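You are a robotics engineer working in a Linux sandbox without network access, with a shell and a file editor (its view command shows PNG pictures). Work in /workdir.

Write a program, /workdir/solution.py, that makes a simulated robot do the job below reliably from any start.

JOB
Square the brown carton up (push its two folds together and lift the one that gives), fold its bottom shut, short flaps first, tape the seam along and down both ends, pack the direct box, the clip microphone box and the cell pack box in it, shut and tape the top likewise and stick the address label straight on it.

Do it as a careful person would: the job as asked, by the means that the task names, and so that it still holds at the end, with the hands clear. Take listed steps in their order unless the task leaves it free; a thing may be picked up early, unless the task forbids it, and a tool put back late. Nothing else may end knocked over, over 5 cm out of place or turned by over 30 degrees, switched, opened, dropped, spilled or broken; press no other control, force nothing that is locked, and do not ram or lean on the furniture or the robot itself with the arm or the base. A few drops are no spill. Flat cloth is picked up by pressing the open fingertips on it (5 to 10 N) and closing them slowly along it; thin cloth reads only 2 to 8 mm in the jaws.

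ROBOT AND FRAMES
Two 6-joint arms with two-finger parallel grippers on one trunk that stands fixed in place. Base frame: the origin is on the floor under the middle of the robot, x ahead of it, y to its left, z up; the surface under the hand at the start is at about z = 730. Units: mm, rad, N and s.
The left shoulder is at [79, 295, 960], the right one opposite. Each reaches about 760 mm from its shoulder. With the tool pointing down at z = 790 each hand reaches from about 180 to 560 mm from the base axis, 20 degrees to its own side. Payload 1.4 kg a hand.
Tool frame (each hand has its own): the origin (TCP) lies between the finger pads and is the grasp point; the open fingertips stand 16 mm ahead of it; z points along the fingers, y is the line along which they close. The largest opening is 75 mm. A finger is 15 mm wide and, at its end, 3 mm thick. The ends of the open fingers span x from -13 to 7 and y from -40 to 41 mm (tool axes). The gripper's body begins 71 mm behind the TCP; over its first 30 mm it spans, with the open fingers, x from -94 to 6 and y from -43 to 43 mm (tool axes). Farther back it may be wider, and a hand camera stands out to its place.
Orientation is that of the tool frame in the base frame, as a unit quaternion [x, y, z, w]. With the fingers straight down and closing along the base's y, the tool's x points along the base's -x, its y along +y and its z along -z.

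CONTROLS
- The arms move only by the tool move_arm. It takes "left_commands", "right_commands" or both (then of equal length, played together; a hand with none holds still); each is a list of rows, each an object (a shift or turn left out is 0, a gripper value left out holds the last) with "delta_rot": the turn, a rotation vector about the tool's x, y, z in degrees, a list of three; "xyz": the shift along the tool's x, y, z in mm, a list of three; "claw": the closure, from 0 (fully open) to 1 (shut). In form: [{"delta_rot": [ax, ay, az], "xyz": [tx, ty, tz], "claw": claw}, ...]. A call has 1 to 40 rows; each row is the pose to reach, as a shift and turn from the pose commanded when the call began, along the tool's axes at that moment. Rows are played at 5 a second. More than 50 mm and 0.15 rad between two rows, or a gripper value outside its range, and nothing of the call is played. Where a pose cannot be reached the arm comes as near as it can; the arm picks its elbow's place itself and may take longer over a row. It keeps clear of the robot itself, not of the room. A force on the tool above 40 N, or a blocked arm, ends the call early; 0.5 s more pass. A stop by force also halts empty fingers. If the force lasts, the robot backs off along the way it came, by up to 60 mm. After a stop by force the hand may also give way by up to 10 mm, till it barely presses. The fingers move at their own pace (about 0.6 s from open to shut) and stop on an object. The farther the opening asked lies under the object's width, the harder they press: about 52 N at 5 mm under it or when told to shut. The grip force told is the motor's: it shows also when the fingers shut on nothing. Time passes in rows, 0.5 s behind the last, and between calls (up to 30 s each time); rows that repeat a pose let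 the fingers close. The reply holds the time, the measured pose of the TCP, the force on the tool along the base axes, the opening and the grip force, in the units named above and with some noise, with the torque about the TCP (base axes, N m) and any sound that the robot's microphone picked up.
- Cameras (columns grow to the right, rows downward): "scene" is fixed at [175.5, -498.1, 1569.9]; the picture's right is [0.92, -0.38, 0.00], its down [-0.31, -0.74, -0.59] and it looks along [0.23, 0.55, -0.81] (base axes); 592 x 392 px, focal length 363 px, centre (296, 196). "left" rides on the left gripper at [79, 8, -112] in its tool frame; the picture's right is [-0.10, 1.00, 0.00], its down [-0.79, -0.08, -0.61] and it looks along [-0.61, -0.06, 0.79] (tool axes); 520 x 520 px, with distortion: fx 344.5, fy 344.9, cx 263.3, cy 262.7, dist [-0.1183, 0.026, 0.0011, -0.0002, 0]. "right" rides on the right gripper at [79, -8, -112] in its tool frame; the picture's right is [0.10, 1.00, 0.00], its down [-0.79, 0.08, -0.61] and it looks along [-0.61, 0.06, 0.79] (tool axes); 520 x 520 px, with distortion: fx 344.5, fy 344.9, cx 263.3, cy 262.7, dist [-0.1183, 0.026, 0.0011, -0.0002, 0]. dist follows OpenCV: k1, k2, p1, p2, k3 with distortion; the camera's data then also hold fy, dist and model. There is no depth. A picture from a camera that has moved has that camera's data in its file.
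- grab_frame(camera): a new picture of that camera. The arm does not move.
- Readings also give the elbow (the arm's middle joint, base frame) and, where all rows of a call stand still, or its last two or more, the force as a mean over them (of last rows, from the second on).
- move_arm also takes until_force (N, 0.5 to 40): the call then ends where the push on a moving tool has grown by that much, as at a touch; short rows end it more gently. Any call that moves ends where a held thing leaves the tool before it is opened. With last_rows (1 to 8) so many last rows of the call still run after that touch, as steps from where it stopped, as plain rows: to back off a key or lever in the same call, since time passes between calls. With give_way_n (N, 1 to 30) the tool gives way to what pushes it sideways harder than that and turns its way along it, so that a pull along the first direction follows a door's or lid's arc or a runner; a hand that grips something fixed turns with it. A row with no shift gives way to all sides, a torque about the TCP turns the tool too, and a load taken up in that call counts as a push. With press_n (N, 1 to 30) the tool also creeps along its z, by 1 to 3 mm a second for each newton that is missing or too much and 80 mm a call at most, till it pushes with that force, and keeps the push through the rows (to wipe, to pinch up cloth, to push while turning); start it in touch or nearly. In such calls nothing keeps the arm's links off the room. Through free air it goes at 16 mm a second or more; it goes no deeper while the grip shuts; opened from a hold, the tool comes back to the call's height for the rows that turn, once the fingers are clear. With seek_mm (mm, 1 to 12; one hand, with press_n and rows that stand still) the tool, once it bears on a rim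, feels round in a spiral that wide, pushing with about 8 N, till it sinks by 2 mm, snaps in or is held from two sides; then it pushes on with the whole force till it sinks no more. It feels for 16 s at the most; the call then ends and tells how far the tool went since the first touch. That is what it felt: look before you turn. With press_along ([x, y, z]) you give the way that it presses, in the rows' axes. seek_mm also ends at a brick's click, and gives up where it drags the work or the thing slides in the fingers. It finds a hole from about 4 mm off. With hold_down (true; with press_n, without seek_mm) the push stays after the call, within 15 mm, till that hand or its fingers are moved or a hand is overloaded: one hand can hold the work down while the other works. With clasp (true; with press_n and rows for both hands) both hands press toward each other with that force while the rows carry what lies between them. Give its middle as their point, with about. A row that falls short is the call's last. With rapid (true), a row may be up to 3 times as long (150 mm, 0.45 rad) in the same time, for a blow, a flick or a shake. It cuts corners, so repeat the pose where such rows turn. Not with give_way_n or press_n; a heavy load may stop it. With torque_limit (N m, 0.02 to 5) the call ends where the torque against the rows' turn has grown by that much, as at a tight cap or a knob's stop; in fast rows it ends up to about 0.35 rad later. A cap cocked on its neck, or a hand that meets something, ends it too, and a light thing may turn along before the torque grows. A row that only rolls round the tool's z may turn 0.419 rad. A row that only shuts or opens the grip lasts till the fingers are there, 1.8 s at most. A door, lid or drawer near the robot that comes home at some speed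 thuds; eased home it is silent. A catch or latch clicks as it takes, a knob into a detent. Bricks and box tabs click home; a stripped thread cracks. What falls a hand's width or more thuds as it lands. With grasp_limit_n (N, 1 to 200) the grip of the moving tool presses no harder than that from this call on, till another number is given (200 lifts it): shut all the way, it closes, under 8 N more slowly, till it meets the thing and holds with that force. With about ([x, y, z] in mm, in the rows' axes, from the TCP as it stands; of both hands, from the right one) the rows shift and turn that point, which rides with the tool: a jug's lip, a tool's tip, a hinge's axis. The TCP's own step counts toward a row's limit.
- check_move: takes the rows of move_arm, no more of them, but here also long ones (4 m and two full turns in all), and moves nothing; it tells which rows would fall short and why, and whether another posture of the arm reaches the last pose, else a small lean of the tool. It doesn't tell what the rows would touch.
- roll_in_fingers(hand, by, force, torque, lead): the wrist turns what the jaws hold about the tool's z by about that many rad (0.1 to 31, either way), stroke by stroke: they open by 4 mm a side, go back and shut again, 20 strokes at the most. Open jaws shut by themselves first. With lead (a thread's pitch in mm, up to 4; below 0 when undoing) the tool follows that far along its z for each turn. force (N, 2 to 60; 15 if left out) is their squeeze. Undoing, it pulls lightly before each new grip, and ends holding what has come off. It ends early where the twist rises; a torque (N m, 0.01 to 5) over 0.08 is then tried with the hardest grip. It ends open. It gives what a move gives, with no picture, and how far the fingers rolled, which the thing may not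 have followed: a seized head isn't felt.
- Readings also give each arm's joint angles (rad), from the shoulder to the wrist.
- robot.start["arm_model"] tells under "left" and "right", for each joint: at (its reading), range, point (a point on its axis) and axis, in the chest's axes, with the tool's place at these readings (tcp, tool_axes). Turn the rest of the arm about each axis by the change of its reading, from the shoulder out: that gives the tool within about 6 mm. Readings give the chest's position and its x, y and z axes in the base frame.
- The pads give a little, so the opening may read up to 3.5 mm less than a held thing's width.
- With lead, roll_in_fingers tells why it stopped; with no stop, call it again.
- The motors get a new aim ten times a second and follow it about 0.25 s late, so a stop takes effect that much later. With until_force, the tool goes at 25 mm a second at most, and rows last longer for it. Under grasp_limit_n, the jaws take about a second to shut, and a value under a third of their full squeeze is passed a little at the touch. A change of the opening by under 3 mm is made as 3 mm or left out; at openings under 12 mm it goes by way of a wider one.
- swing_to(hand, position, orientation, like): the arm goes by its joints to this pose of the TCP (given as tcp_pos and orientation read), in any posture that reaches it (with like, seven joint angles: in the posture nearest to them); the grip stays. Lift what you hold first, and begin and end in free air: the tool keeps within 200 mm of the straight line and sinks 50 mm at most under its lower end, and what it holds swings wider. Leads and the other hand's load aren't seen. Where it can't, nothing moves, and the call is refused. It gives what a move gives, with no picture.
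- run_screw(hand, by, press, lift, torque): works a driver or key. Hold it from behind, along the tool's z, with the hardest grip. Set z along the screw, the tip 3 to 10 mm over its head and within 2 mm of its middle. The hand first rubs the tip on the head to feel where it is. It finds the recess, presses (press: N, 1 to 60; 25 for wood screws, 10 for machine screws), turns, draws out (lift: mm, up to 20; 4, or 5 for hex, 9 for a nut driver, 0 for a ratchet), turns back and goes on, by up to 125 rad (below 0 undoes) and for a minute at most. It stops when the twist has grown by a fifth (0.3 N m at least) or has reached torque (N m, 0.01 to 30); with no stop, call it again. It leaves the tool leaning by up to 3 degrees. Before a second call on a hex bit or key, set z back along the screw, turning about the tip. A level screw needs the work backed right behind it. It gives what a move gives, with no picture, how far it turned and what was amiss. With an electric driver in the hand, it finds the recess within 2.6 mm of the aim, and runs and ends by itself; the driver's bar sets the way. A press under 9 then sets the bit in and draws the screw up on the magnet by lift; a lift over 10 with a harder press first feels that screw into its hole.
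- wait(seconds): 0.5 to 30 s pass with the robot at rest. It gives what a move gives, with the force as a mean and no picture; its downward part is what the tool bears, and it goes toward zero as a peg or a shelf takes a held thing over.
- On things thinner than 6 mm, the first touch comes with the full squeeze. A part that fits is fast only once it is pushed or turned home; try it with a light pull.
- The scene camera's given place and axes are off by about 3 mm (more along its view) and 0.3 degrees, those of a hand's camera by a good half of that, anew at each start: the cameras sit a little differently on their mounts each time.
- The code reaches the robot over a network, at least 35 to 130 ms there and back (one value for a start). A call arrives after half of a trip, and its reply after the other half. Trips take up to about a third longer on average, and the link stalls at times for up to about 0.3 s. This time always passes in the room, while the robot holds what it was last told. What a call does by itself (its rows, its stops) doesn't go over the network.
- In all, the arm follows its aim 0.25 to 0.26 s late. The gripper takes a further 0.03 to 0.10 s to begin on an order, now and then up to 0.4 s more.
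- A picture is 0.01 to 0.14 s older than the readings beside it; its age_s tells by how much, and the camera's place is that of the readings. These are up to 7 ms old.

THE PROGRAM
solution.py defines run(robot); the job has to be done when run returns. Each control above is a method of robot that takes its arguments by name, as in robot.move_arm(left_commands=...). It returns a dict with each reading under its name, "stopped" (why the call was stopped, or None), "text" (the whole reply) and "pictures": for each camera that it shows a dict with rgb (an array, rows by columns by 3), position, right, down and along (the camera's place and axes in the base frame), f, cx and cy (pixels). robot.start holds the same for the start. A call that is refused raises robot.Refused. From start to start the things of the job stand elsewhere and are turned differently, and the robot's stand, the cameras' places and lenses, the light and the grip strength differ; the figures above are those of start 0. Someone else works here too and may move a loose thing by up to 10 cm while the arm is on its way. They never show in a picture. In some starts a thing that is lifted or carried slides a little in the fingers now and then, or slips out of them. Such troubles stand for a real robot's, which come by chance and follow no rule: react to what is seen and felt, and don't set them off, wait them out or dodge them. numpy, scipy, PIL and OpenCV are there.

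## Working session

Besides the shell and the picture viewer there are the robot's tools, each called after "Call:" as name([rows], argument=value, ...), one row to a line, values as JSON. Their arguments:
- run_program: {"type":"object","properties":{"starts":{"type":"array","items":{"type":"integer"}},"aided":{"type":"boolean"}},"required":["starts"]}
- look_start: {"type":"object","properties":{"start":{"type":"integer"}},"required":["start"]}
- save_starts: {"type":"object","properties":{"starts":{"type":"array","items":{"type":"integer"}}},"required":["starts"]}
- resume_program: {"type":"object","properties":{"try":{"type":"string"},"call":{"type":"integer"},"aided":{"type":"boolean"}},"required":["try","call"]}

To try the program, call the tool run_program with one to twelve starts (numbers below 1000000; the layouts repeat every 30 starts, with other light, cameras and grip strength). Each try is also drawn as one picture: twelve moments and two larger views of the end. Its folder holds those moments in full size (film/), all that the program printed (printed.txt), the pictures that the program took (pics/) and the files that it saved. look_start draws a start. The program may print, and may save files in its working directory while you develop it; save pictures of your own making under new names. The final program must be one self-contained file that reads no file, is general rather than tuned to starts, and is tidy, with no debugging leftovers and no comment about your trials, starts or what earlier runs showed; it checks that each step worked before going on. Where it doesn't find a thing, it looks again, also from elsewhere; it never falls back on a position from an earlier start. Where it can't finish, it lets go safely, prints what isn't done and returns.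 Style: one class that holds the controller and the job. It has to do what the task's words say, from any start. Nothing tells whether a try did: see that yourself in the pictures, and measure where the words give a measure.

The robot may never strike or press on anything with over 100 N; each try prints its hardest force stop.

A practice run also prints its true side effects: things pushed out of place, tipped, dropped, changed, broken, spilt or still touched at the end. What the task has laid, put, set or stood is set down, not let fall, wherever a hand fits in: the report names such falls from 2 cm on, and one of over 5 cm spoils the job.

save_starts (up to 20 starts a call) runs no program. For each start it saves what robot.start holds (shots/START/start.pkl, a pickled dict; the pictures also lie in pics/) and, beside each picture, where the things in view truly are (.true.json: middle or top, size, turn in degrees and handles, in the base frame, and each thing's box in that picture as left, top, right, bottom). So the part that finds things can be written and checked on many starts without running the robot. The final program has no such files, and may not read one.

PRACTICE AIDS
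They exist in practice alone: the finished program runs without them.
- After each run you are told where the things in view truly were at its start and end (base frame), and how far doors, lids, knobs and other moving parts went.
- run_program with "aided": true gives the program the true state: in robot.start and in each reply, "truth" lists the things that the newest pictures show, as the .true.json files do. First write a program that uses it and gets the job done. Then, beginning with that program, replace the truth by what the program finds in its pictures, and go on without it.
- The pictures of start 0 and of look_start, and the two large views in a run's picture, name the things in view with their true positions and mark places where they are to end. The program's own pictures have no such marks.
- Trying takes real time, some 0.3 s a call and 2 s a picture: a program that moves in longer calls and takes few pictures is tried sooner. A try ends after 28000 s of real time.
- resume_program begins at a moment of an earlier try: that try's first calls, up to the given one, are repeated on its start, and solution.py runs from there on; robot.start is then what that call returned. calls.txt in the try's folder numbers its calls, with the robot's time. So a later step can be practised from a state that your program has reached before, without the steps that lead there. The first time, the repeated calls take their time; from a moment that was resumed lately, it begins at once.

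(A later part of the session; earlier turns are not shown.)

```bash
cd /workdir && cat src/b_motion.py src/i_work.py src/z_run.py
```

```text
class Packer:
    """The controller and the job."""

    def __init__(self, robot):
        self.robot = robot
        self.reply = robot.start
        self.random = np.random.default_rng(0)
        self.error = {hand: np.zeros(len(ARM_SPREAD)) for hand in HANDS}
        self.error['scene'] = np.zeros(len(SCENE_SPREAD))
        self.aim = {hand: self.joints(hand) for hand in HANDS}
        self.width = {hand: WIDEST for hand in HANDS}
        self.mounts = {hand: self.mount(hand) for hand in HANDS}
        self.busy = ()
        self.things = {}
        self.unseen = [part((700, 0, TABLE), (540, 900, 105)), part((900, 0, TABLE), (300, 900, 290))]
        self.sounds = []
        self.table = None
        self.turns = LYING
        self.stations = {}
        self.homes = {}
        self.gun_place = None
        self.trim = np.zeros(3)
        self.taped = []
        self.packed = []
        self.labelled = False

    # ------------------------------------------------------------------------------------ true kinematics

    def joints(self, hand):
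        return np.delete(np.array(self.reply[hand + '_joint angles'], float), 2)

    def foot(self, hand):
        """Pose that takes the nominal arm to where it really stands."""
        error, pivot = self.error[hand], SHOULDER[hand] - 40 * UP
        R = turn(error[6:9])
        return pivot - R @ pivot + error[9:12], R

    def forward(self, hand, q):
        """True joint points, TCP and tool axes at these joint readings."""
        points, _, p, R = chain(hand, q + self.error[hand][:6] + sag(hand, q))
        shift, tilt = self.foot(hand)
        return points @ tilt.T + shift, p @ tilt.T + shift, tilt @ R

    def inverse(self, hand, pose):
        """Joint readings at which the tool truly has this pose."""
        shift, tilt = self.foot(hand)
        q = solve_arm(hand, (pose[0] - shift) @ tilt, tilt.T @ pose[1]) - self.error[hand][:6]
        return q - sag(hand, q)

    def pose(self, hand):
        return self.forward(hand, self.joints(hand))[1:]

    def aimed(self, hand):
        return self.forward(hand, self.aim[hand])[1:]

    def spot(self, hand, spot=(-1.5, 0, 16)):
        p, R = self.pose(hand)
        return p + R @ vec(*spot)

    def pushing(self, hand, pose, *loads):
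        """The aim at which the soft arm rests at a pose while it exerts (point, force) loads."""
        q = self.inverse(hand, pose)
        if np.isnan(q).any():
            return pose
        points, axes, p, _ = chain(hand, q)
        torque = sum((axes * np.cross(point + p - pose[0] - points, force)).sum(1) for point, force in loads)
        return self.forward(hand, q + torque / 1000 / STIFFNESS)[1:]

    # ------------------------------------------------------------------------------------------ clearance

    def load(self, hand):
        return next((thing for thing in self.things.values() if thing.holder == hand), None)

    def load_balls(self, thing, grip):
        """Balls that fill a thing which has this pose in the tool frame."""
        inside = copy.copy(thing)
        inside.p, inside.R = grip
        balls = []
        for piece in parts_of(inside, hidden=True):
            radius = max(piece.half.min(), 8)
            points = lattice(piece, max(1.2 * radius, 25), radius)
            balls.append(np.c_[points, np.full(len(points), radius)])
        return np.vstack(balls)

    def balls(self, hand, q, width=None, load=True):
        """Balls that cover an arm at a posture, or at each of a stack; load may be a (thing, grip) pair."""
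        points, p, R = self.forward(hand, q)
        local = hand_balls(hand, self.width[hand] if width is None else width)
        if load is True:
            load = self.load(hand) and (self.load(hand), self.load(hand).grip)
        if load:
            local = np.vstack([local, self.load_balls(*load)])
        links = [(0, 0, 50), (1, .25, 42), (1, .5, 42), (1, .75, 42), (2, 0, 46), (2, .2, 44), (2, .4, 44),
                 (2, .6, 42), (2, .8, 40), (3, 0, 40), (3, .5, 40)]
        arm = np.stack([points[..., k, :] * (1 - t) + points[..., k + 1, :] * t for k, t, _ in links], -2)
        centres = np.concatenate([arm, p[..., None, :] + local[:, :3] @ np.swapaxes(R, -1, -2)], -2)
        radii = np.r_[[radius for _, _, radius in links], local[:, 3]]
        return np.concatenate([centres, np.broadcast_to(radii[:, None], centres.shape[:-1] + (1,))], -1)

    def obstacles(self, skip=()):
        """The parts of all that stands around, but for the named things."""
        pieces = PLATFORM + self.unseen + ([] if 'table' in skip else [TABLE_TOP])
        for thing in self.things.values():
            if thing.name not in skip and not thing.holder:
                pieces = pieces + parts_of(thing, hidden=True)
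        return pieces

    def clearance(self, hand, q, skip=(), width=None, load=True):
        """Distance of an arm from the room, the things, its own foot and the other arm."""
        balls = self.balls(hand, q, width, load)
        foot = beads(SHOULDER[hand] - 150 * UP, SHOULDER[hand], 62, 4)
        gap = np.minimum(gaps(balls, self.obstacles(skip)), ball_gaps(balls[..., 9:, :], foot))
        gap = np.minimum(gap, ball_gaps(balls[..., 11:, :], balls[..., 1:5, :]))
        if 'arm' not in skip:
            gap = np.minimum(gap, ball_gaps(balls, self.balls(OTHER[hand], self.aim[OTHER[hand]])) - 5)
        return gap

    def route(self, hand, goal, width=None, room=22):
        """Postures that lead to a goal through free air, by a lazily checked road map; None if there are none."""
        ends = np.array([self.aim[hand], goal])
        weight = vec(400, 400, 350, 220, 200, 130)
        tight = np.minimum(self.clearance(hand, ends, width=width), room) - 2

        def free(q):
            away = np.linalg.norm((q[:, None] - ends) * weight, axis=-1)
            wrist = self.forward(hand, q)[0][:, 4] - SHOULDER[hand]
            ahead = (rz(SIDE[hand] * np.degrees(q[:, 0])) @ wrist[..., None])[:, 0, 0]
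            need = np.minimum((tight + 0.08 * away).min(1), room)
            return (self.clearance(hand, q, width=width) >= need) & (ahead > 70)

        def passable(a, b):
            return free(np.linspace(a, b, 3 + int(np.linalg.norm((a - b) * weight) / 14))[1:-1]).all()

        if passable(*ends):
            return [goal]
        _, p, R = self.forward(hand, ends)
        nodes, known = ends, {(0, 1): False}
        for spread in (0.2, 0.4, 0.7):
            lifts = [self.inverse(hand, (p + up * UP - back * R[..., 2], R))
                     for up, back in self.random.uniform(0, 400 * spread, (12, 2)) * (1, 0.6)]
            line = np.linspace(*ends, 60) + self.random.normal(0, spread, (60, 6)) - vec(0, spread / 2, 0, 0, 0, 0)
            fresh = np.vstack(lifts + [line])
            fresh = fresh[slack(fresh) > 0.03]
            nodes = np.vstack([nodes, fresh[free(fresh)]]) if len(fresh) else nodes
            cost = np.linalg.norm((nodes[:, None] - nodes) * weight, axis=-1) + 60
            for _ in range(120):
                for (i, j), good in known.items():
                    cost[i, j] = cost[j, i] = cost[i, j] if good else np.inf
                before = dijkstra(cost, indices=0, return_predecessors=True)[1]
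                if before[1] < 0:
                    break
                way = [1]
                while way[0]:
                    way.insert(0, before[way[0]])
                for edge in map(tuple, np.sort(np.c_[way[:-1], way[1:]])):
                    if edge not in known:
                        known[edge] = passable(*nodes[list(edge)])
                    if not known[edge]:
                        break
                else:
                    return list(nodes[way[1:]])
        return None

    # --------------------------------------------------------------------------------------------- moving

    def call(self, control, **arguments):
        self.reply = getattr(self.robot, control)(**arguments)
        self.sounds.append(str(self.reply.get('heard') or ''))
        for thing in self.things.values():
            if thing.holder:
                thing.p, thing.R = compose(self.pose(thing.holder), thing.grip)
        return self.reply

    def anchor(self, hand):
        """Makes the arm's aim known again, by aiming it at where it is."""
        self.aim[hand] = np.clip(self.joints(hand), LOWER, UPPER)
        _, _, p, R = chain(hand, self.aim[hand])
        try:
            self.call('swing_to', hand=hand, position=p.tolist(),
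                      orientation=Rotation.from_matrix(R).as_quat().tolist(), like=self.reply[hand + '_joint angles'])
        except self.robot.Refused:
            self.aim[hand] = self.joints(hand)

    def play(self, postures, width=None, hold=0, **options):
        """Plays equally long lists of postures; a width is one opening or one for each posture."""
        count = len(next(iter(postures.values())))
        width = {hand: np.broadcast_to(opening, count) for hand, opening in (width or {}).items()}
        rows, last = [], dict(self.aim)
        for k in list(range(count)) + [count - 1] * hold:
            pieces = 1
            while True:
                cut = {hand: np.linspace(last[hand], postures[hand][k], pieces + 1) for hand in postures}
                poses = [list(zip(*chain(hand, cut[hand])[2:])) for hand in cut]
                if all(steps_between(a, b, 45, 0.14) == 1 for line in poses for a, b in zip(line, line[1:])):
                    break
                pieces += 1
            rows += [(k, {hand: cut[hand][i + 1] for hand in cut}) for i in range(pieces)]
            last = rows[-1][1]
        for first in range(0, len(rows), 40):
            batch, commands = rows[first:first + 40], {}
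            for hand in postures:
                origin = invert(chain(hand, self.aim[hand])[2:])
                commands[hand + '_commands'] = []
                for k, posture in batch:
                    p, R = compose(origin, chain(hand, posture[hand])[2:])
                    row = {'xyz': p.tolist(), 'delta_rot': np.degrees(turn_between(np.eye(3), R)).tolist()}
                    if hand in width:
                        self.width[hand] = float(np.clip(width[hand][k], 0, WIDEST))
                        row['claw'] = 1 - self.width[hand] / WIDEST
                    commands[hand + '_commands'].append(row)
            stopped = self.call('move_arm', **commands, **options)['stopped']
            self.aim.update(batch[-1][1])
            if stopped:
                for hand in HANDS:
                    self.anchor(hand)
                raise RuntimeError(f'a move was stopped: {stopped}')

    def posture(self, hand, pose):
        q = self.inverse(hand, pose)
        if slack(q) < -0.12:
            raise RuntimeError(f'the {hand} hand cannot reach {pose[0].round()}')
        return np.clip(q, LOWER, UPPER)

    def move(self, paths, step=25, width=None, **options):
        """Moves one hand or both along straight lines to a pose, or through equally long lists of poses."""
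        paths = {hand: [self.aimed(hand)] + (path if isinstance(path, list) else [path])
                 for hand, path in paths.items()}
        postures, counts = {hand: [] for hand in paths}, []
        for leg in range(len(next(iter(paths.values()))) - 1):
            counts.append(max(steps_between(path[leg], path[leg + 1], step, 0.11) for path in paths.values()))
            for hand, path in paths.items():
                postures[hand] += [self.posture(hand, blend(path[leg], path[leg + 1], (k + 1) / counts[-1]))
                                   for k in range(counts[-1])]
        width = {hand: np.repeat(np.broadcast_to(opening, len(counts)), counts)
                 for hand, opening in (width or {}).items()}
        self.play(postures, width, **options)

    def move_both(self, pose_of, *stages, **options):
        """Moves both hands through the poses that a function gives for a hand and each stage's arguments."""
        self.move({hand: [pose_of(hand, *stage) for stage in stages] for hand in HANDS}, **options)

    def grip(self, hand, width, **options):
        self.play({hand: [self.aim[hand]] * 3}, {hand: width}, **options)

    def travel(self, hand, goal, width=None, hold=1):
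        """Takes an arm through free air to a pose or a posture, sending the other arm aside if need be."""
        goal = self.posture(hand, goal) if isinstance(goal, tuple) else goal
        widest = max(self.width[hand], width or 0)
        way = self.route(hand, goal, widest) if self.clearance(hand, goal, width=widest) > -8 else None
        if way is None and not (OTHER[hand] in self.busy or self.at_rest(OTHER[hand])):
            self.follow(OTHER[hand], self.route(OTHER[hand], self.resting(OTHER[hand])) or [])
            way = self.route(hand, goal, widest)
        way = way or self.route(hand, goal, widest, room=8)
        if way is None:
            raise RuntimeError(f'the {hand} arm finds no free way')
        self.follow(hand, way, width, hold)

    def follow(self, hand, way, width=None, hold=1):
        if not way:
            return
        postures = [q for q in way for _ in range(2)][:-1]
        self.play({hand: postures}, None if width is None else {hand: width}, hold)
        if np.abs(self.joints(hand) - self.aim[hand]).max() > (0.2 if self.load(hand) else 0.07):
            self.anchor(hand)
            raise RuntimeError(f'the {hand} arm did not arrive')

    def resting(self, hand):
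        s = SIDE[hand]
        return self.inverse(hand, (vec(200, 500 * s, 1060), rz(52 * s) @ ry(-25) @ DOWN))

    def at_rest(self, hand):
        return np.abs(self.aim[hand] - self.resting(hand)).max() < 0.01

    def rest(self, *hands):
        for hand in hands:
            if not self.at_rest(hand):
                self.travel(hand, self.resting(hand))

    @contextmanager
    def keeping(self, *hands):
        """Within this, these hands are not sent out of the other one's way."""
        self.busy = hands
        try:
            yield
        finally:
            self.busy = ()

    def back_off(self, hand):
        """Takes a hand straight away from what it is close to, by the way that gains the most room."""
        (p, R), plans = self.pose(hand), []
        if self.clearance(hand, self.joints(hand)) > 12:
            return
        for back, up, aside, pitch in itertools.product((0, 1), (0, 1, 2), (0, 1), (0, 15)):
            way = -back * R[:, 2] + up * UP + aside * vec(0, SIDE[hand], 0)
            if way.any():
                poses = [(p + 70 * share * unit(way), ry(-pitch * share) @ R) for share in (0.2, 0.5, 1)]
                plans.append((np.minimum(self.ease(hand, poses, None, load=True), 15).sum() + back, poses[-1]))
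        self.move({hand: max(plans, key=lambda plan: plan[0])[1]}, step=12, hold=1)

    def settle(self, hand, pose, within=1.5):
        """Leans the aim against sag and friction till the tool is at a pose; gives the shift that took."""
        for _ in range(3):
            miss = pose[0] + 16 * pose[1][:, 2] - self.spot(hand, (0, 0, 16))
            if np.linalg.norm(miss) < within:
                break
            self.move({hand: shifted(self.aimed(hand), np.clip(0.8 * miss, -8, 8))}, hold=1)
        return self.aimed(hand)[0] - pose[0]

    def feel(self, hand, direction, spot, limit):
        """Creeps along a direction till a spot of the tool stops following; gives that spot's place."""
        places = [self.spot(hand, spot)]
        for _ in range(int(limit / 2)):
            self.move({hand: shifted(self.aimed(hand), 2 * direction)}, hold=1)
            places.append(self.spot(hand, spot))
            if len(places) > 3 and (places[-1] - places[-3]) @ direction < 1.6:
                return places[-2]
        raise RuntimeError(f'the {hand} hand feels nothing where it should')

    def dwell(self, seconds):
        self.call('wait', seconds=seconds)

    def heard(self, sound, since):
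        return any(sound in heard for heard in self.sounds[since:])

    # ---------------------------------------------------------------------------------------------- the job

    def prepare(self):
        self.choose_stations()
        if self.gun_place is None:
            self.ready_gun()
        self.park_boxes()

    def shut_bottom(self):
        self.turn_to(INVERTED)
        self.bring('tape')
        self.shut()

    def finish(self):
        self.return_gun()
        self.rest(*HANDS)

    def let_go(self):
        """Takes the hands away from the work and sets down what they hold."""
        for hand in HANDS:
            self.anchor(hand)
            if not self.load(hand):
                self.grip(hand, max(self.width[hand], 25))
            self.back_off(hand)
        self.rest(*HANDS)

    def recover(self):
        self.let_go()
        self.review()

    def steps(self):
        return [('find the things', self.survey), ('make room', self.prepare), ('square the carton', self.square),
                ('shut and tape the bottom', self.shut_bottom), ('turn the carton upright', lambda: self.turn_to(UPRIGHT)),
                ('pack the boxes', self.pack), ('shut and tape the top', self.shut), ('stick the label on', self.label),
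                ('put the tape gun back', self.finish)]

    def attempt(self, name, step):
        """Tries a step a few times; tells whether it got done."""
        for tried in range(5):
            try:
                if tried:
                    self.recover()
                step()
                return True
            except (RuntimeError, self.robot.Refused) as trouble:
                print(f'Trying to {name}: {trouble}.')
        return False

    def work(self):
        steps = self.steps()
        while steps and self.attempt(*steps[0]):
            steps.pop(0)
        if steps:
            self.attempt('let go', self.let_go)
            print('Not done: ' + '; '.join(name for name, _ in steps) + '.')
        else:
            print('The carton is packed, shut, taped and labelled.')


def run(robot):
    Packer(robot).work()
```

```bash
cd /workdir && cat src/a_pictures.py src/c_vision.py
```

```text
# --------------------------------------------------------------------------------------------- pictures

# Hue, its tolerance, and the least and most saturation of each colour.
COLOURS = {'brown': (32, 13, 0.19, 0.66), 'orange': (24, 11, 0.49, 2), 'purple': (265, 28, 0.17, 2),
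           'green': (137, 40, 0.17, 2), 'blue': (215, 22, 0.3, 2)}


def ramp(x, middle, width):
    return np.clip((x - middle) / width + 0.5, 0, 1)


def project(view, points):
    local = (points - view.p) @ view.R
    return local[..., :2] / np.maximum(local[..., 2:], 1.0) * view.f + view.c


def sample(image, pixels):
    """Image values at pixel places of any shape; NaN outside."""
    flat = np.clip(pixels.reshape(-1, 2), -9, 9999).astype(np.float32)
    rows = np.resize(flat, (len(flat) // 512 + 1, 512, 2))
    values = cv2.remap(image, rows, None, cv2.INTER_LINEAR, borderValue=np.nan)
    return values.ravel()[:len(flat)].reshape(pixels.shape[:-1])


def paint(mask, view, points):
    """Fills the outline of some points; gives the indices of its corners, or none if it is behind the camera."""
    if ((points - view.p) @ view.R[:, 2]).min() < 15:
        return []
    pixels = project(view, points).astype(np.float32)
    hull = cv2.convexHull(pixels, returnPoints=False)[:, 0]
    cv2.fillConvexPoly(mask, (pixels[hull] * 8).round().astype(np.int32), 1, shift=3)
    return hull


def tint(view, colour):
    """How much each pixel has a colour, and a measure that falls evenly across that colour's edges."""
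    if colour not in view.tints:
        hue, saturation, value = cv2.split(view.hsv)
        if colour in COLOURS:
            middle, span, least, most = COLOURS[colour]
            share = (ramp(span, np.abs(wrap(hue - middle)), 0.4 * span) * ramp(saturation, least, 0.12)
                     * ramp(most, saturation, 0.12))
            view.tints[colour] = share, saturation * np.sqrt(value)
        elif colour == 'gun':
            view.tints[colour] = np.maximum(tint(view, 'orange')[0], tint(view, 'blue')[0]), tint(view, 'blue')[1]
        elif colour == 'dark':
            view.tints[colour] = ramp(0.7, value, 0.15) * ramp(0.4, saturation, 0.1), -value
        elif colour == 'pale':
            view.tints[colour] = ramp(value, 0.6, 0.15) * ramp(0.17, saturation, 0.1), -saturation
        else:
            fine = np.abs(cv2.GaussianBlur(value, (0, 0), 0.8) - cv2.GaussianBlur(value, (0, 0), 2.5))
            busy = cv2.blur(ramp(fine, 0.035, 0.03), (9, 9) if view.camera == 'scene' else (21, 21))
            view.tints[colour] = ramp(busy, 0.2, 0.3), value
    return view.tints[colour]


def outline(view, thing, spacing=7):
    """Places on a thing's outline: two corners of the thing, the share between them, pixel and outward normal."""
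    mask = np.zeros(view.hidden.shape, np.uint8)
    points, edges, first = [], [], 0
    for piece in parts_of(thing):
        points.append(corners(piece))
        hull = paint(mask, view, points[-1])
        edges += [(first + a, first + b) for a, b in zip(hull, np.roll(hull, -1))]
        first += len(points[-1])
    points = np.vstack(points)
    a, b = np.array(edges, int).reshape(-1, 2).T
    along = project(view, points[b]) - project(view, points[a])
    length = np.linalg.norm(along, axis=1)
    counts = np.where(length > 4, np.clip(length / spacing, 1, 80), 0).astype(int)
    edge = np.repeat(np.arange(len(a)), counts)
    share = ((np.arange(len(edge)) - (np.cumsum(counts) - counts)[edge] + 0.5) / counts[edge])[:, None]
    a, b, normal = a[edge], b[edge], along[edge, ::-1] * (1, -1) / length[edge, None]
    pixel = project(view, points[a] * (1 - share) + points[b] * share)
    keep = sample(mask.astype(np.float32), pixel + 2 * normal) < 0.3
    return a[keep], b[keep], share[keep], pixel[keep], normal[keep]


def edge_offsets(share, level, pixel, normal, reach):
    """How far out along each normal a colour ends; NaN where it does not."""
    k = 2 + reach // 12
    offsets = np.arange(-reach - k, reach + k + 1)
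    line = pixel[:, None] + offsets[:, None] * normal[:, None]
    means = np.lib.stride_tricks.sliding_window_view(sample(share, line), k, axis=1).mean(-1)
    drop = np.nan_to_num(means[:, :-k - 1] - means[:, k + 1:])
    best = (drop * (1 - 0.4 * (offsets[k:-k] / reach) ** 2)).argmax(1)
    rows = np.arange(len(pixel))
    near = np.nan_to_num(sample(level, line)[rows[:, None], best[:, None] + k + np.arange(-2, 3)])
    fall = np.maximum(-np.diff(near), 1e-6) ** 2
    found = offsets[best + k] + fall @ np.arange(-1.5, 2) / fall.sum(1) + 0.4
    return np.where(drop[rows, best] > 0.45, found, np.nan)

    # --------------------------------------------------------------------------------------------- seeing

    def picture(self, camera):
        return self.view_of(camera, self.robot.grab_frame(camera=camera)['pictures'][camera])

    def view_of(self, camera, shot):
        """A picture without distortion, balanced on the grey of the table, and all that tells where it was taken."""
        rgb, f, c = shot['rgb'], vec(shot['f'], shot.get('fy', shot['f'])), vec(shot['cx'], shot['cy'])
        if 'dist' in shot:
            rgb = cv2.undistort(rgb, np.array([[f[0], 0, c[0]], [0, f[1], c[1]], [0, 0, 1]]), vec(*shot['dist']))
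        given = vec(*shot['position']), np.array([shot['right'], shot['down'], shot['along']]).T
        view = SimpleNamespace(camera=camera, f=f, c=c, given=given, tints={}, hidden=np.zeros(rgb.shape[:2], np.uint8),
                               joints={hand: self.joints(hand) for hand in HANDS},
                               widths={hand: self.reply[hand + '_width'] for hand in HANDS})
        self.place_camera(view)
        self.mask_robot(view)
        rgb = cv2.GaussianBlur(rgb.astype(np.float32), (0, 0), 0.6)
        rows, columns = np.nonzero(view.hidden[::4, ::4] == 0)
        rays = np.c_[(4 * np.c_[columns, rows] - c) / f, np.ones(len(rows))] @ view.R.T
        ground = view.p + rays * (view.p[2] - TABLE) / np.maximum(-rays[:, 2:], 1e-3)
        pixels = rgb[4 * rows, 4 * columns] + 1
        weight = np.where((np.abs(ground[:, :2] - (450, -100)) < (220, 520)).all(1), 1, 0.05) * (pixels.min(1) > 55)
        grey = np.ones(3)
        for limit in (0.25, 0.15, 0.08):
            neutral = weight * ((pixels / grey).min(1) > (1 - limit) * (pixels / grey).max(1)) + 1e-9
            grey = np.average(pixels, 0, neutral)
        view.hsv = cv2.cvtColor((rgb / grey).astype(np.float32), cv2.COLOR_RGB2HSV)
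        return view

    def place_camera(self, view):
        error, pose = self.error[view.camera][-6:], view.given
        if view.camera in HANDS:
            q = view.joints[view.camera]
            pose = compose(self.forward(view.camera, q)[1:], compose(invert(chain(view.camera, q)[2:]), pose))
        view.p, view.R = compose(pose, (error[3:], turn(error[:3])))

    def mask_robot(self, view):
        view.hidden[:] = 0
        for hand in HANDS:
            q, half = view.joints[hand], view.widths[hand] / 2
            balls = self.balls(hand, q, 2 * half, load=None)
            _, p, R = self.forward(hand, q)
            for side in (-1, 1):
                finger = [(x, side * y, z) for xs, ys, z in (((7, -10), (half - 1, half + 5), 17),
                                                             ((7, -94), (half - 1, half + 40), -62))
                          for x in xs for y in ys]
                paint(view.hidden, view, p + np.array(finger) @ R.T)
            if hand == view.camera:
                view.hidden[int(view.c[1] + 0.3 * view.f[1]):] = 1
                balls = balls[:9]
            depth = (balls[:, :3] - view.p) @ view.R[:, 2]
            for ball, distance in zip(balls[depth > 30], depth[depth > 30]):
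                centre = project(view, ball[:3])
                if np.abs(centre - view.c).max() < 900:
                    radius = (ball[3] + 8) * view.f[0] / distance * np.linalg.norm(ball[:3] - view.p) / distance
                    cv2.circle(view.hidden, tuple(int(v) for v in centre), int(radius), 1, -1)
        view.hidden[:] = cv2.dilate(view.hidden, np.ones((7, 7), np.uint8))

    def evidence(self, view, thing):
        """The thing's colour in a picture; NaN where the robot or a nearer thing is in the way."""
        hidden = np.zeros_like(view.hidden)
        distance = np.linalg.norm(thing.p - view.p)
        for other in self.things.values():
            for piece in parts_of(other, hidden=True) if other.name != thing.name else []:
                points = corners(piece)
                nearer = np.linalg.norm(piece.centre - view.p) < distance and points[:, 2].max() > thing.p[2]
                if nearer or thing.name == 'table':
                    paint(hidden, view, points)
        hidden = cv2.dilate(hidden, np.ones((3, 3), np.uint8)) | view.hidden
        return np.where(hidden, np.nan, tint(view, thing.colour)[0]).astype(np.float32)

    def search(self, thing, views, low, high, yaws, step):
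        """Puts a thing on the table where the pictures best show it, within a range of x, y and added yaw."""
        pieces = parts_of(thing)
        spacing = np.sqrt(sum(np.prod(np.sort(2 * piece.half)[1:]) for piece in pieces) / 70)
        inside = np.vstack([lattice(piece, spacing, 4) for piece in pieces]) - thing.p
        hull = cv2.convexHull(inside[:, :2].astype(np.float32))[:, 0]
        rim = np.vstack([np.linspace(a, b, 2 + int(np.linalg.norm(a - b) / spacing))[1:]
                         + unit(b - a)[::-1] * (1, -1) * (10 + step) for a, b in zip(hull, np.roll(hull, -1, 0))])
        probes = np.vstack([inside, np.c_[rim, np.full(len(rim), TABLE - thing.p[2])]])
        shares = [self.evidence(view, thing) for view in views]

        def mean_share(points):
            values = np.array([sample(share, project(view, points)) for view, share in zip(views, shares)])
            return np.nansum(values, 0), np.isfinite(values).sum(0)

        places = np.array([(x, y, thing.p[2]) for x in np.arange(low[0], high[0] + 1, step)
                           for y in np.arange(low[1], high[1] + 1, step)])
        total, count = mean_share(places[:, None] + inside[::len(inside) // 12 + 1])
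        places = places[np.argsort(-total.sum(1) / (count.sum(1) + 3))[:500]]
        scores = []
        for yaw in yaws:
            total, count = mean_share(places[:, None] + probes @ rz(yaw).T)
            inner, outer = slice(len(inside)), slice(len(inside), None)
            scores.append(total[:, inner].sum(1) / (count[:, inner].sum(1) + 0.15 * len(inside))
                          - 0.6 * (total[:, outer].sum(1) + 1) / (count[:, outer].sum(1) + 3))
        yaw, place = np.unravel_index(np.argmax(scores), np.shape(scores))
        thing.p, thing.R = places[place], rz(yaws[yaw]) @ thing.R
        return np.max(scores)

    def stand(self, thing):
        """Lowers or lifts a thing onto the table."""
        thing.p = thing.p + (TABLE - points_of(thing)[:, 2].min()) * UP

    def fit(self, things, views, reaches, bend=None, calibrate=False, spread=(40, 40, 15)):
        """Moves things till their outlines lie on the edges in the pictures, which are sought within each reach.

        A thing slides and turns on the table, or between the pads that hold it. bend gives the spread of the
        carton's angles. With calibrate the errors of arms and cameras are fitted too. Each thing is told the share
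        of its visible outline that matches, and the doubt in mm that is left of its place.
        """
        before = [copy.copy(thing) for thing in things]
        bend = np.zeros(9) if bend is None else np.asarray(bend, float)
        spreads = [np.r_[spread, bend if thing.shape is not None else []] for thing in things]
        spreads += [ARM_SPREAD, ARM_SPREAD, SCENE_SPREAD] if calibrate else []
        cuts, sigma = np.cumsum([len(s) for s in spreads])[:-1], np.concatenate(spreads)
        x, free = np.zeros(len(sigma)), np.flatnonzero(sigma)
        if calibrate:
            x[cuts[-3]:] = np.concatenate([self.error[camera] for camera in HANDS + ('scene',)]) / sigma[cuts[-3]:]

        def adopt(values):
            values = np.split(values * sigma, cuts)
            for thing, old, change in zip(things, before, values):
                plane = np.roll(self.pose(thing.holder)[1], 1, 1) if thing.holder else np.eye(3)
                thing.p, thing.R = old.p + plane[:, :2] @ change[:2], turn(plane[:, 2] * np.radians(change[2])) @ old.R
                if thing.shape is not None:
                    thing.shape = old.shape + change[3:]
                    self.stand(thing)
            if calibrate:
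                self.error = dict(zip(HANDS + ('scene',), values[-3:]))
                for view in views:
                    self.place_camera(view)

        def misses(values):
            adopt(values)
            points = [points_of(thing) for thing in things]
            return np.concatenate([np.zeros(0)] + [
                ((project(view, points[k][a] * (1 - share) + points[k][b] * share) - target) * normal).sum(1)
                for k, view, a, b, share, target, normal in matches])

        for reach in reaches:
            matches, visible = [], np.zeros(len(things))
            for (k, thing), view in itertools.product(enumerate(things), views):
                a, b, share, pixel, normal = outline(view, thing, 4 if view.camera == 'scene' else 8)
                if len(a):
                    colour = self.evidence(view, thing)
                    visible[k] += np.isfinite(sample(colour, pixel - 2 * normal) + sample(colour, pixel + 2 * normal)).sum()
                    zoom = np.clip(view.f[0] / np.linalg.norm(thing.p - view.p), 1, 2.5)
                    offset = edge_offsets(colour, tint(view, thing.colour)[1], pixel, normal,
                                          int(reach * zoom) if view.camera in HANDS else max(3, reach // 3))
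                    target, good = pixel + offset[:, None] * normal, np.isfinite(offset)
                    matches.append((k, view, a[good], b[good], share[good], target[good], normal[good] / zoom))
            miss = misses(x)
            slope = np.array([misses(x + 0.01 * np.eye(len(x))[i]) - miss for i in free]).T / 0.01
            change = np.zeros(len(free))
            for scale in np.geomspace(reach / 1.5, max(0.8, reach / 8), 8):
                weighted = slope.T / (1 + ((miss + slope @ change) / scale) ** 2) ** 2 / max(2, reach / 3) ** 2
                information = weighted @ slope + np.eye(len(free))
                change = -np.linalg.solve(information, weighted @ miss + x[free])
            x[free] += change
            miss = misses(x)
        owner = np.concatenate([np.zeros(0)] + [np.full(len(match[2]), match[0]) for match in matches])
        doubt = np.zeros(len(x))
        doubt[free] = np.sqrt(np.diag(np.linalg.inv(information))) * sigma[free]
        for k, (thing, own) in enumerate(zip(things, np.split(doubt, cuts))):
            thing.match = (np.abs(miss[owner == k]) < 2).sum() / (visible[k] + 3)
            thing.doubt = np.linalg.norm(own[:3])
            if thing.holder:
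                thing.grip = compose(invert(self.pose(thing.holder)), (thing.p, thing.R))

    def slot_side(self, views):
        """Above 0 if the flat carton's upper flaps part on the side where they should."""
        carton, darkness = self.things['carton'], np.zeros(2)
        for view, (k, x) in itertools.product(views, enumerate((30, -30))):
            strip = np.array([[(x + dx, 6, z) for dx in range(-12, 13, 2)] for z in (-110, -90, -70, 70, 90, 110)])
            value = np.where(view.hidden, np.nan, view.hsv[..., 2]).astype(np.float32)
            value = sample(value, project(view, carton.p + strip @ carton.R.T))
            darkness[k] += np.nansum(np.maximum(0.85 - value.min(1) / np.median(value, 1), 0))
        return darkness[0] - darkness[1]

    def recognise(self, views):
        """Finds all things in the survey's pictures, and with them the errors of the arms and cameras."""
        scene = [view for view in views if view.camera == 'scene']
        carton = new_thing('carton', 'brown', [], TABLE, np.r_[2.0, np.zeros(8)])
        carton.R = ON_ITS_FRONT
        self.stand(carton)
        wanted = [(carton, 180, 10, 15), (new_thing('gun', 'gun', GUN, TABLE + 29, extra=GUN_NOSE), 360, 10, 12)]
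        wanted += [(new_thing(name, colour, [part((0, 0, 0), size / 2)], TABLE + size[2] / 2), 180, 15, 8)
                   for name, (colour, size) in BOXES.items()]

        def find(thing, period, turn_step, step, pictures, least):
            if self.search(thing, pictures, (200, -750), (900, 480), np.arange(0, period, turn_step), step) > least:
                self.things[thing.name] = thing

        self.things = {}
        for entry in wanted:
            find(*entry, scene, 0.45)
        if 'carton' not in self.things:
            find(*wanted[0], views, 0)
        self.fit(list(self.things.values()), scene, (24, 12, 6))
        self.fit(list(self.things.values()), views, (48, 36, 24, 12), calibrate=True, spread=(5, 5, 3))
        for view in views:
            self.mask_robot(view)
        for entry in wanted:
            if entry[0].name not in self.things or entry[0].match < 0.3:
                find(*entry, views, 0.2)
        if self.slot_side(views) < 0:
            carton.R = rz(180) @ carton.R
        self.fit(list(self.things.values()), views, (12, 6, 4, 3), calibrate=True)
        self.find_fittings(views)

    def find_fittings(self, views):
        """Finds the feeder with the side on which the label leaves it, the leaflet and the table's near left corner."""
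        feeder = self.things['feeder'] = new_thing('feeder', 'dark', FEEDER, TABLE + 37.5, extra=FEEDER_LIP)
        self.search(feeder, views, (250, -600), (950, 500), np.arange(0, 90, 10), 12)
        self.fit([feeder], views, (18, 9))
        feeder.R = rz(90 * np.argmax([self.label_share(views, rz(yaw) @ feeder.R) for yaw in range(0, 360, 90)])) @ feeder.R
        self.fit([feeder], views, (9, 6, 4))
        leaflet = new_thing('leaflet', 'print', LEAFLET, TABLE + 133, extra=LEAFLET_STAND)
        self.search(leaflet, views, (600, -600), (1050, 200), np.arange(-32, 33, 8), 25)
        self.search(leaflet, views, leaflet.p - 30, leaflet.p + 30, np.arange(-6, 7, 2), 6)
        self.things['leaflet'] = leaflet
        self.table = new_thing('table', 'pale', [part((250, -450, 0), (250, 450, 0.1))], TABLE)
        self.search(self.table, views, (100, 200), (450, 750), np.arange(-24, 25, 4), 20)
        self.fit([self.table], views, (36, 18, 9, 4))
        self.unseen = [part(self.table.p + self.table.R @ vec(780, 0, 0), (100, 1500, 900), self.table.R)]

    def label_share(self, views, R):
        """How pale the place is where the label lies on a feeder that has these axes."""
        points = self.things['feeder'].p + (lattice(LABEL[0], 8, 6) + LABEL_ON_FEEDER) @ R.T
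        points = points[np.linalg.norm(points - self.things['feeder'].p, axis=1) < 68]
        values = np.array([sample(np.where(view.hidden, np.nan, tint(view, 'pale')[0]).astype(np.float32),
                                  project(view, points)) for view in views])
        return np.nansum(values) / (np.isfinite(values).sum() + 1)

    def mount(self, hand):
        """Pose of a hand's camera in its tool frame."""
        shot = self.robot.start['pictures'][hand]
        axes = np.array([shot['right'], shot['down'], shot['along']]).T
        return compose(invert(chain(hand, self.joints(hand))[2:]), (vec(*shot['position']), axes))

    def viewpoints(self, hand, target, near, far, count=600):
        """Free postures from which a hand's camera sees a point beside its fingers."""
        place, axes = self.mounts[hand]
        heading, pitch, lean, roll, distance = self.random.uniform(
            (-35, -10, -35, -90, near), (35, 85, 35, 90, far), (count, 5)).T
        R = rz(bearing(target - SHOULDER[hand]) + heading) @ ry(-pitch) @ rx(lean) @ rz(roll) @ DOWN
        ray = R @ axes @ unit(vec(0, -0.36, 1))
        q = self.inverse(hand, (target - ray * distance[:, None] - R @ place, R))
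        q = q[(slack(q) > 0.08) & (ray[:, 2] < -0.45)]
        return q[self.clearance(hand, q) > 28] if len(q) else q

    def survey_views(self):
        """Pictures of the whole table from postures that differ as much as possible."""
        targets = {'left': [(400, 350), (600, 200), (400, 150), (620, 0), (450, 0), (350, -100), (500, -150),
                            (400, -200), (450, -80)],
                   'right': [(420, -520), (520, -450), (680, -300), (400, -350), (330, -220), (520, -220),
                             (420, -150), (660, -80), (450, -30)]}
        self.rest(*HANDS)
        views = [self.picture('scene')]
        for hand in HANDS:
            used = [self.aim[hand]]
            for x, y in targets[hand]:
                q = self.viewpoints(hand, vec(x, y, TABLE), 280, 450)
                if len(q):
                    novelty = np.linalg.norm((q[:, None] - used) * vec(0.3, 1, 1, 1, 1.5, 0.6), axis=-1).min(1)
                    used.append(q[novelty.argmax()])
                    self.travel(hand, used[-1], hold=3)
                    views.append(self.picture(hand))
            views.append(self.picture('scene'))
            self.rest(hand)
        return views

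    def survey(self):
        """Looks the table over, once more if a thing is missing."""
        views = []
        for _ in range(2):
            views += self.survey_views()
            self.recognise(views)
            missing = [name for name in ('carton', 'gun', 'feeder', *BOXES)
                       if name not in self.things or self.things[name].match < 0.35]
            if not missing:
                return
        raise RuntimeError('not found: ' + ', '.join(missing))

    def cameras_on(self, thing):
        """The cameras that have a thing before them."""
        cameras = ['scene']
        for hand in HANDS:
            place, axes = compose(self.pose(hand), self.mounts[hand])
            local = (points_of(thing) - place) @ axes
            if ((np.abs(local[:, :2]).max(1) < 0.75 * local[:, 2]) & (local[:, 1] < 0.25 * local[:, 2])).mean() > 0.2:
                cameras.append(hand)
        return cameras

    def place(self, thing, views, bend=None, around=130):
        """Fits a thing where it was or, failing that, around there; leaves it as it was if it isn't seen well."""
        old = copy.copy(thing)
        self.fit([thing], views, (18, 9, 4), bend)
        if thing.match < 0.6:
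            near = copy.copy(thing)
            vars(thing).update(vars(old))
            yaws = np.arange(-40, 41, 8) if around < 200 and thing.name not in BOXES else np.arange(-90, 90, 12)
            self.search(thing, views, old.p - around, old.p + around, yaws, 9)
            self.fit([thing], views, (18, 9, 4), bend)
            if thing.match < near.match + 0.1:
                vars(thing).update(vars(near))
        if thing.match > 0.42 and thing.doubt < 3.5:
            return True
        vars(thing).update(vars(old))
        return False

    def glance(self, name, bend=None):
        """Looks for a thing without moving; tells whether it was seen."""
        thing = self.things[name]
        return self.place(thing, [self.picture(camera) for camera in self.cameras_on(thing)], bend)

    def close_view(self, hand, target):
        """A picture of a point by a hand's camera, from the nearest posture that has it in view; or none."""
        q = self.viewpoints(hand, target, 230, 420)
        if not len(q) or self.load(hand):
            return []
        self.travel(hand, q[np.linalg.norm(q - self.aim[hand], axis=1).argmin()], hold=3)
        return [self.picture(hand)]

    def views_around(self, target):
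        """Pictures of a point by both hands, and by the scene camera with the arms out of the way."""
        views = []
        for hand in HANDS:
            views += self.close_view(hand, target)
            self.rest(hand)
        return views + [self.picture('scene')]

    def look(self, name, bend=None):
        """Finds where a thing is now, from other places and farther around if a glance won't do."""
        thing = self.things[name]
        if self.glance(name, bend):
            return thing
        for around in (130, 400):
            if self.place(thing, self.views_around(thing.p), bend, around):
                return thing
        raise RuntimeError(f'the {name} is not to be seen')

    def review(self):
        """Checks in a picture of the scene whether things have been moved."""
        views = [self.picture('scene')]
        for name, thing in self.things.items():
            if name not in ('leaflet', *self.packed) and not thing.holder:
                old = copy.copy(thing)
                if self.place(thing, views) and np.abs(points_of(thing) - points_of(old)).max() < 8:
                    vars(thing).update(vars(old))

    def approach(self, name, poses, width, bend=None):
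        """Takes the hands to poses by a thing, and again if it then shows that the thing has been moved."""
        for _ in range(4):
            before = points_of(self.things[name])
            for hand, pose in poses().items():
                self.travel(hand, pose, width.get(hand), hold=2)
            if not self.glance(name, bend) or np.abs(points_of(self.things[name]) - before).mean() < 6:
                return
        raise RuntimeError(f'the {name} does not stay in its place')
```

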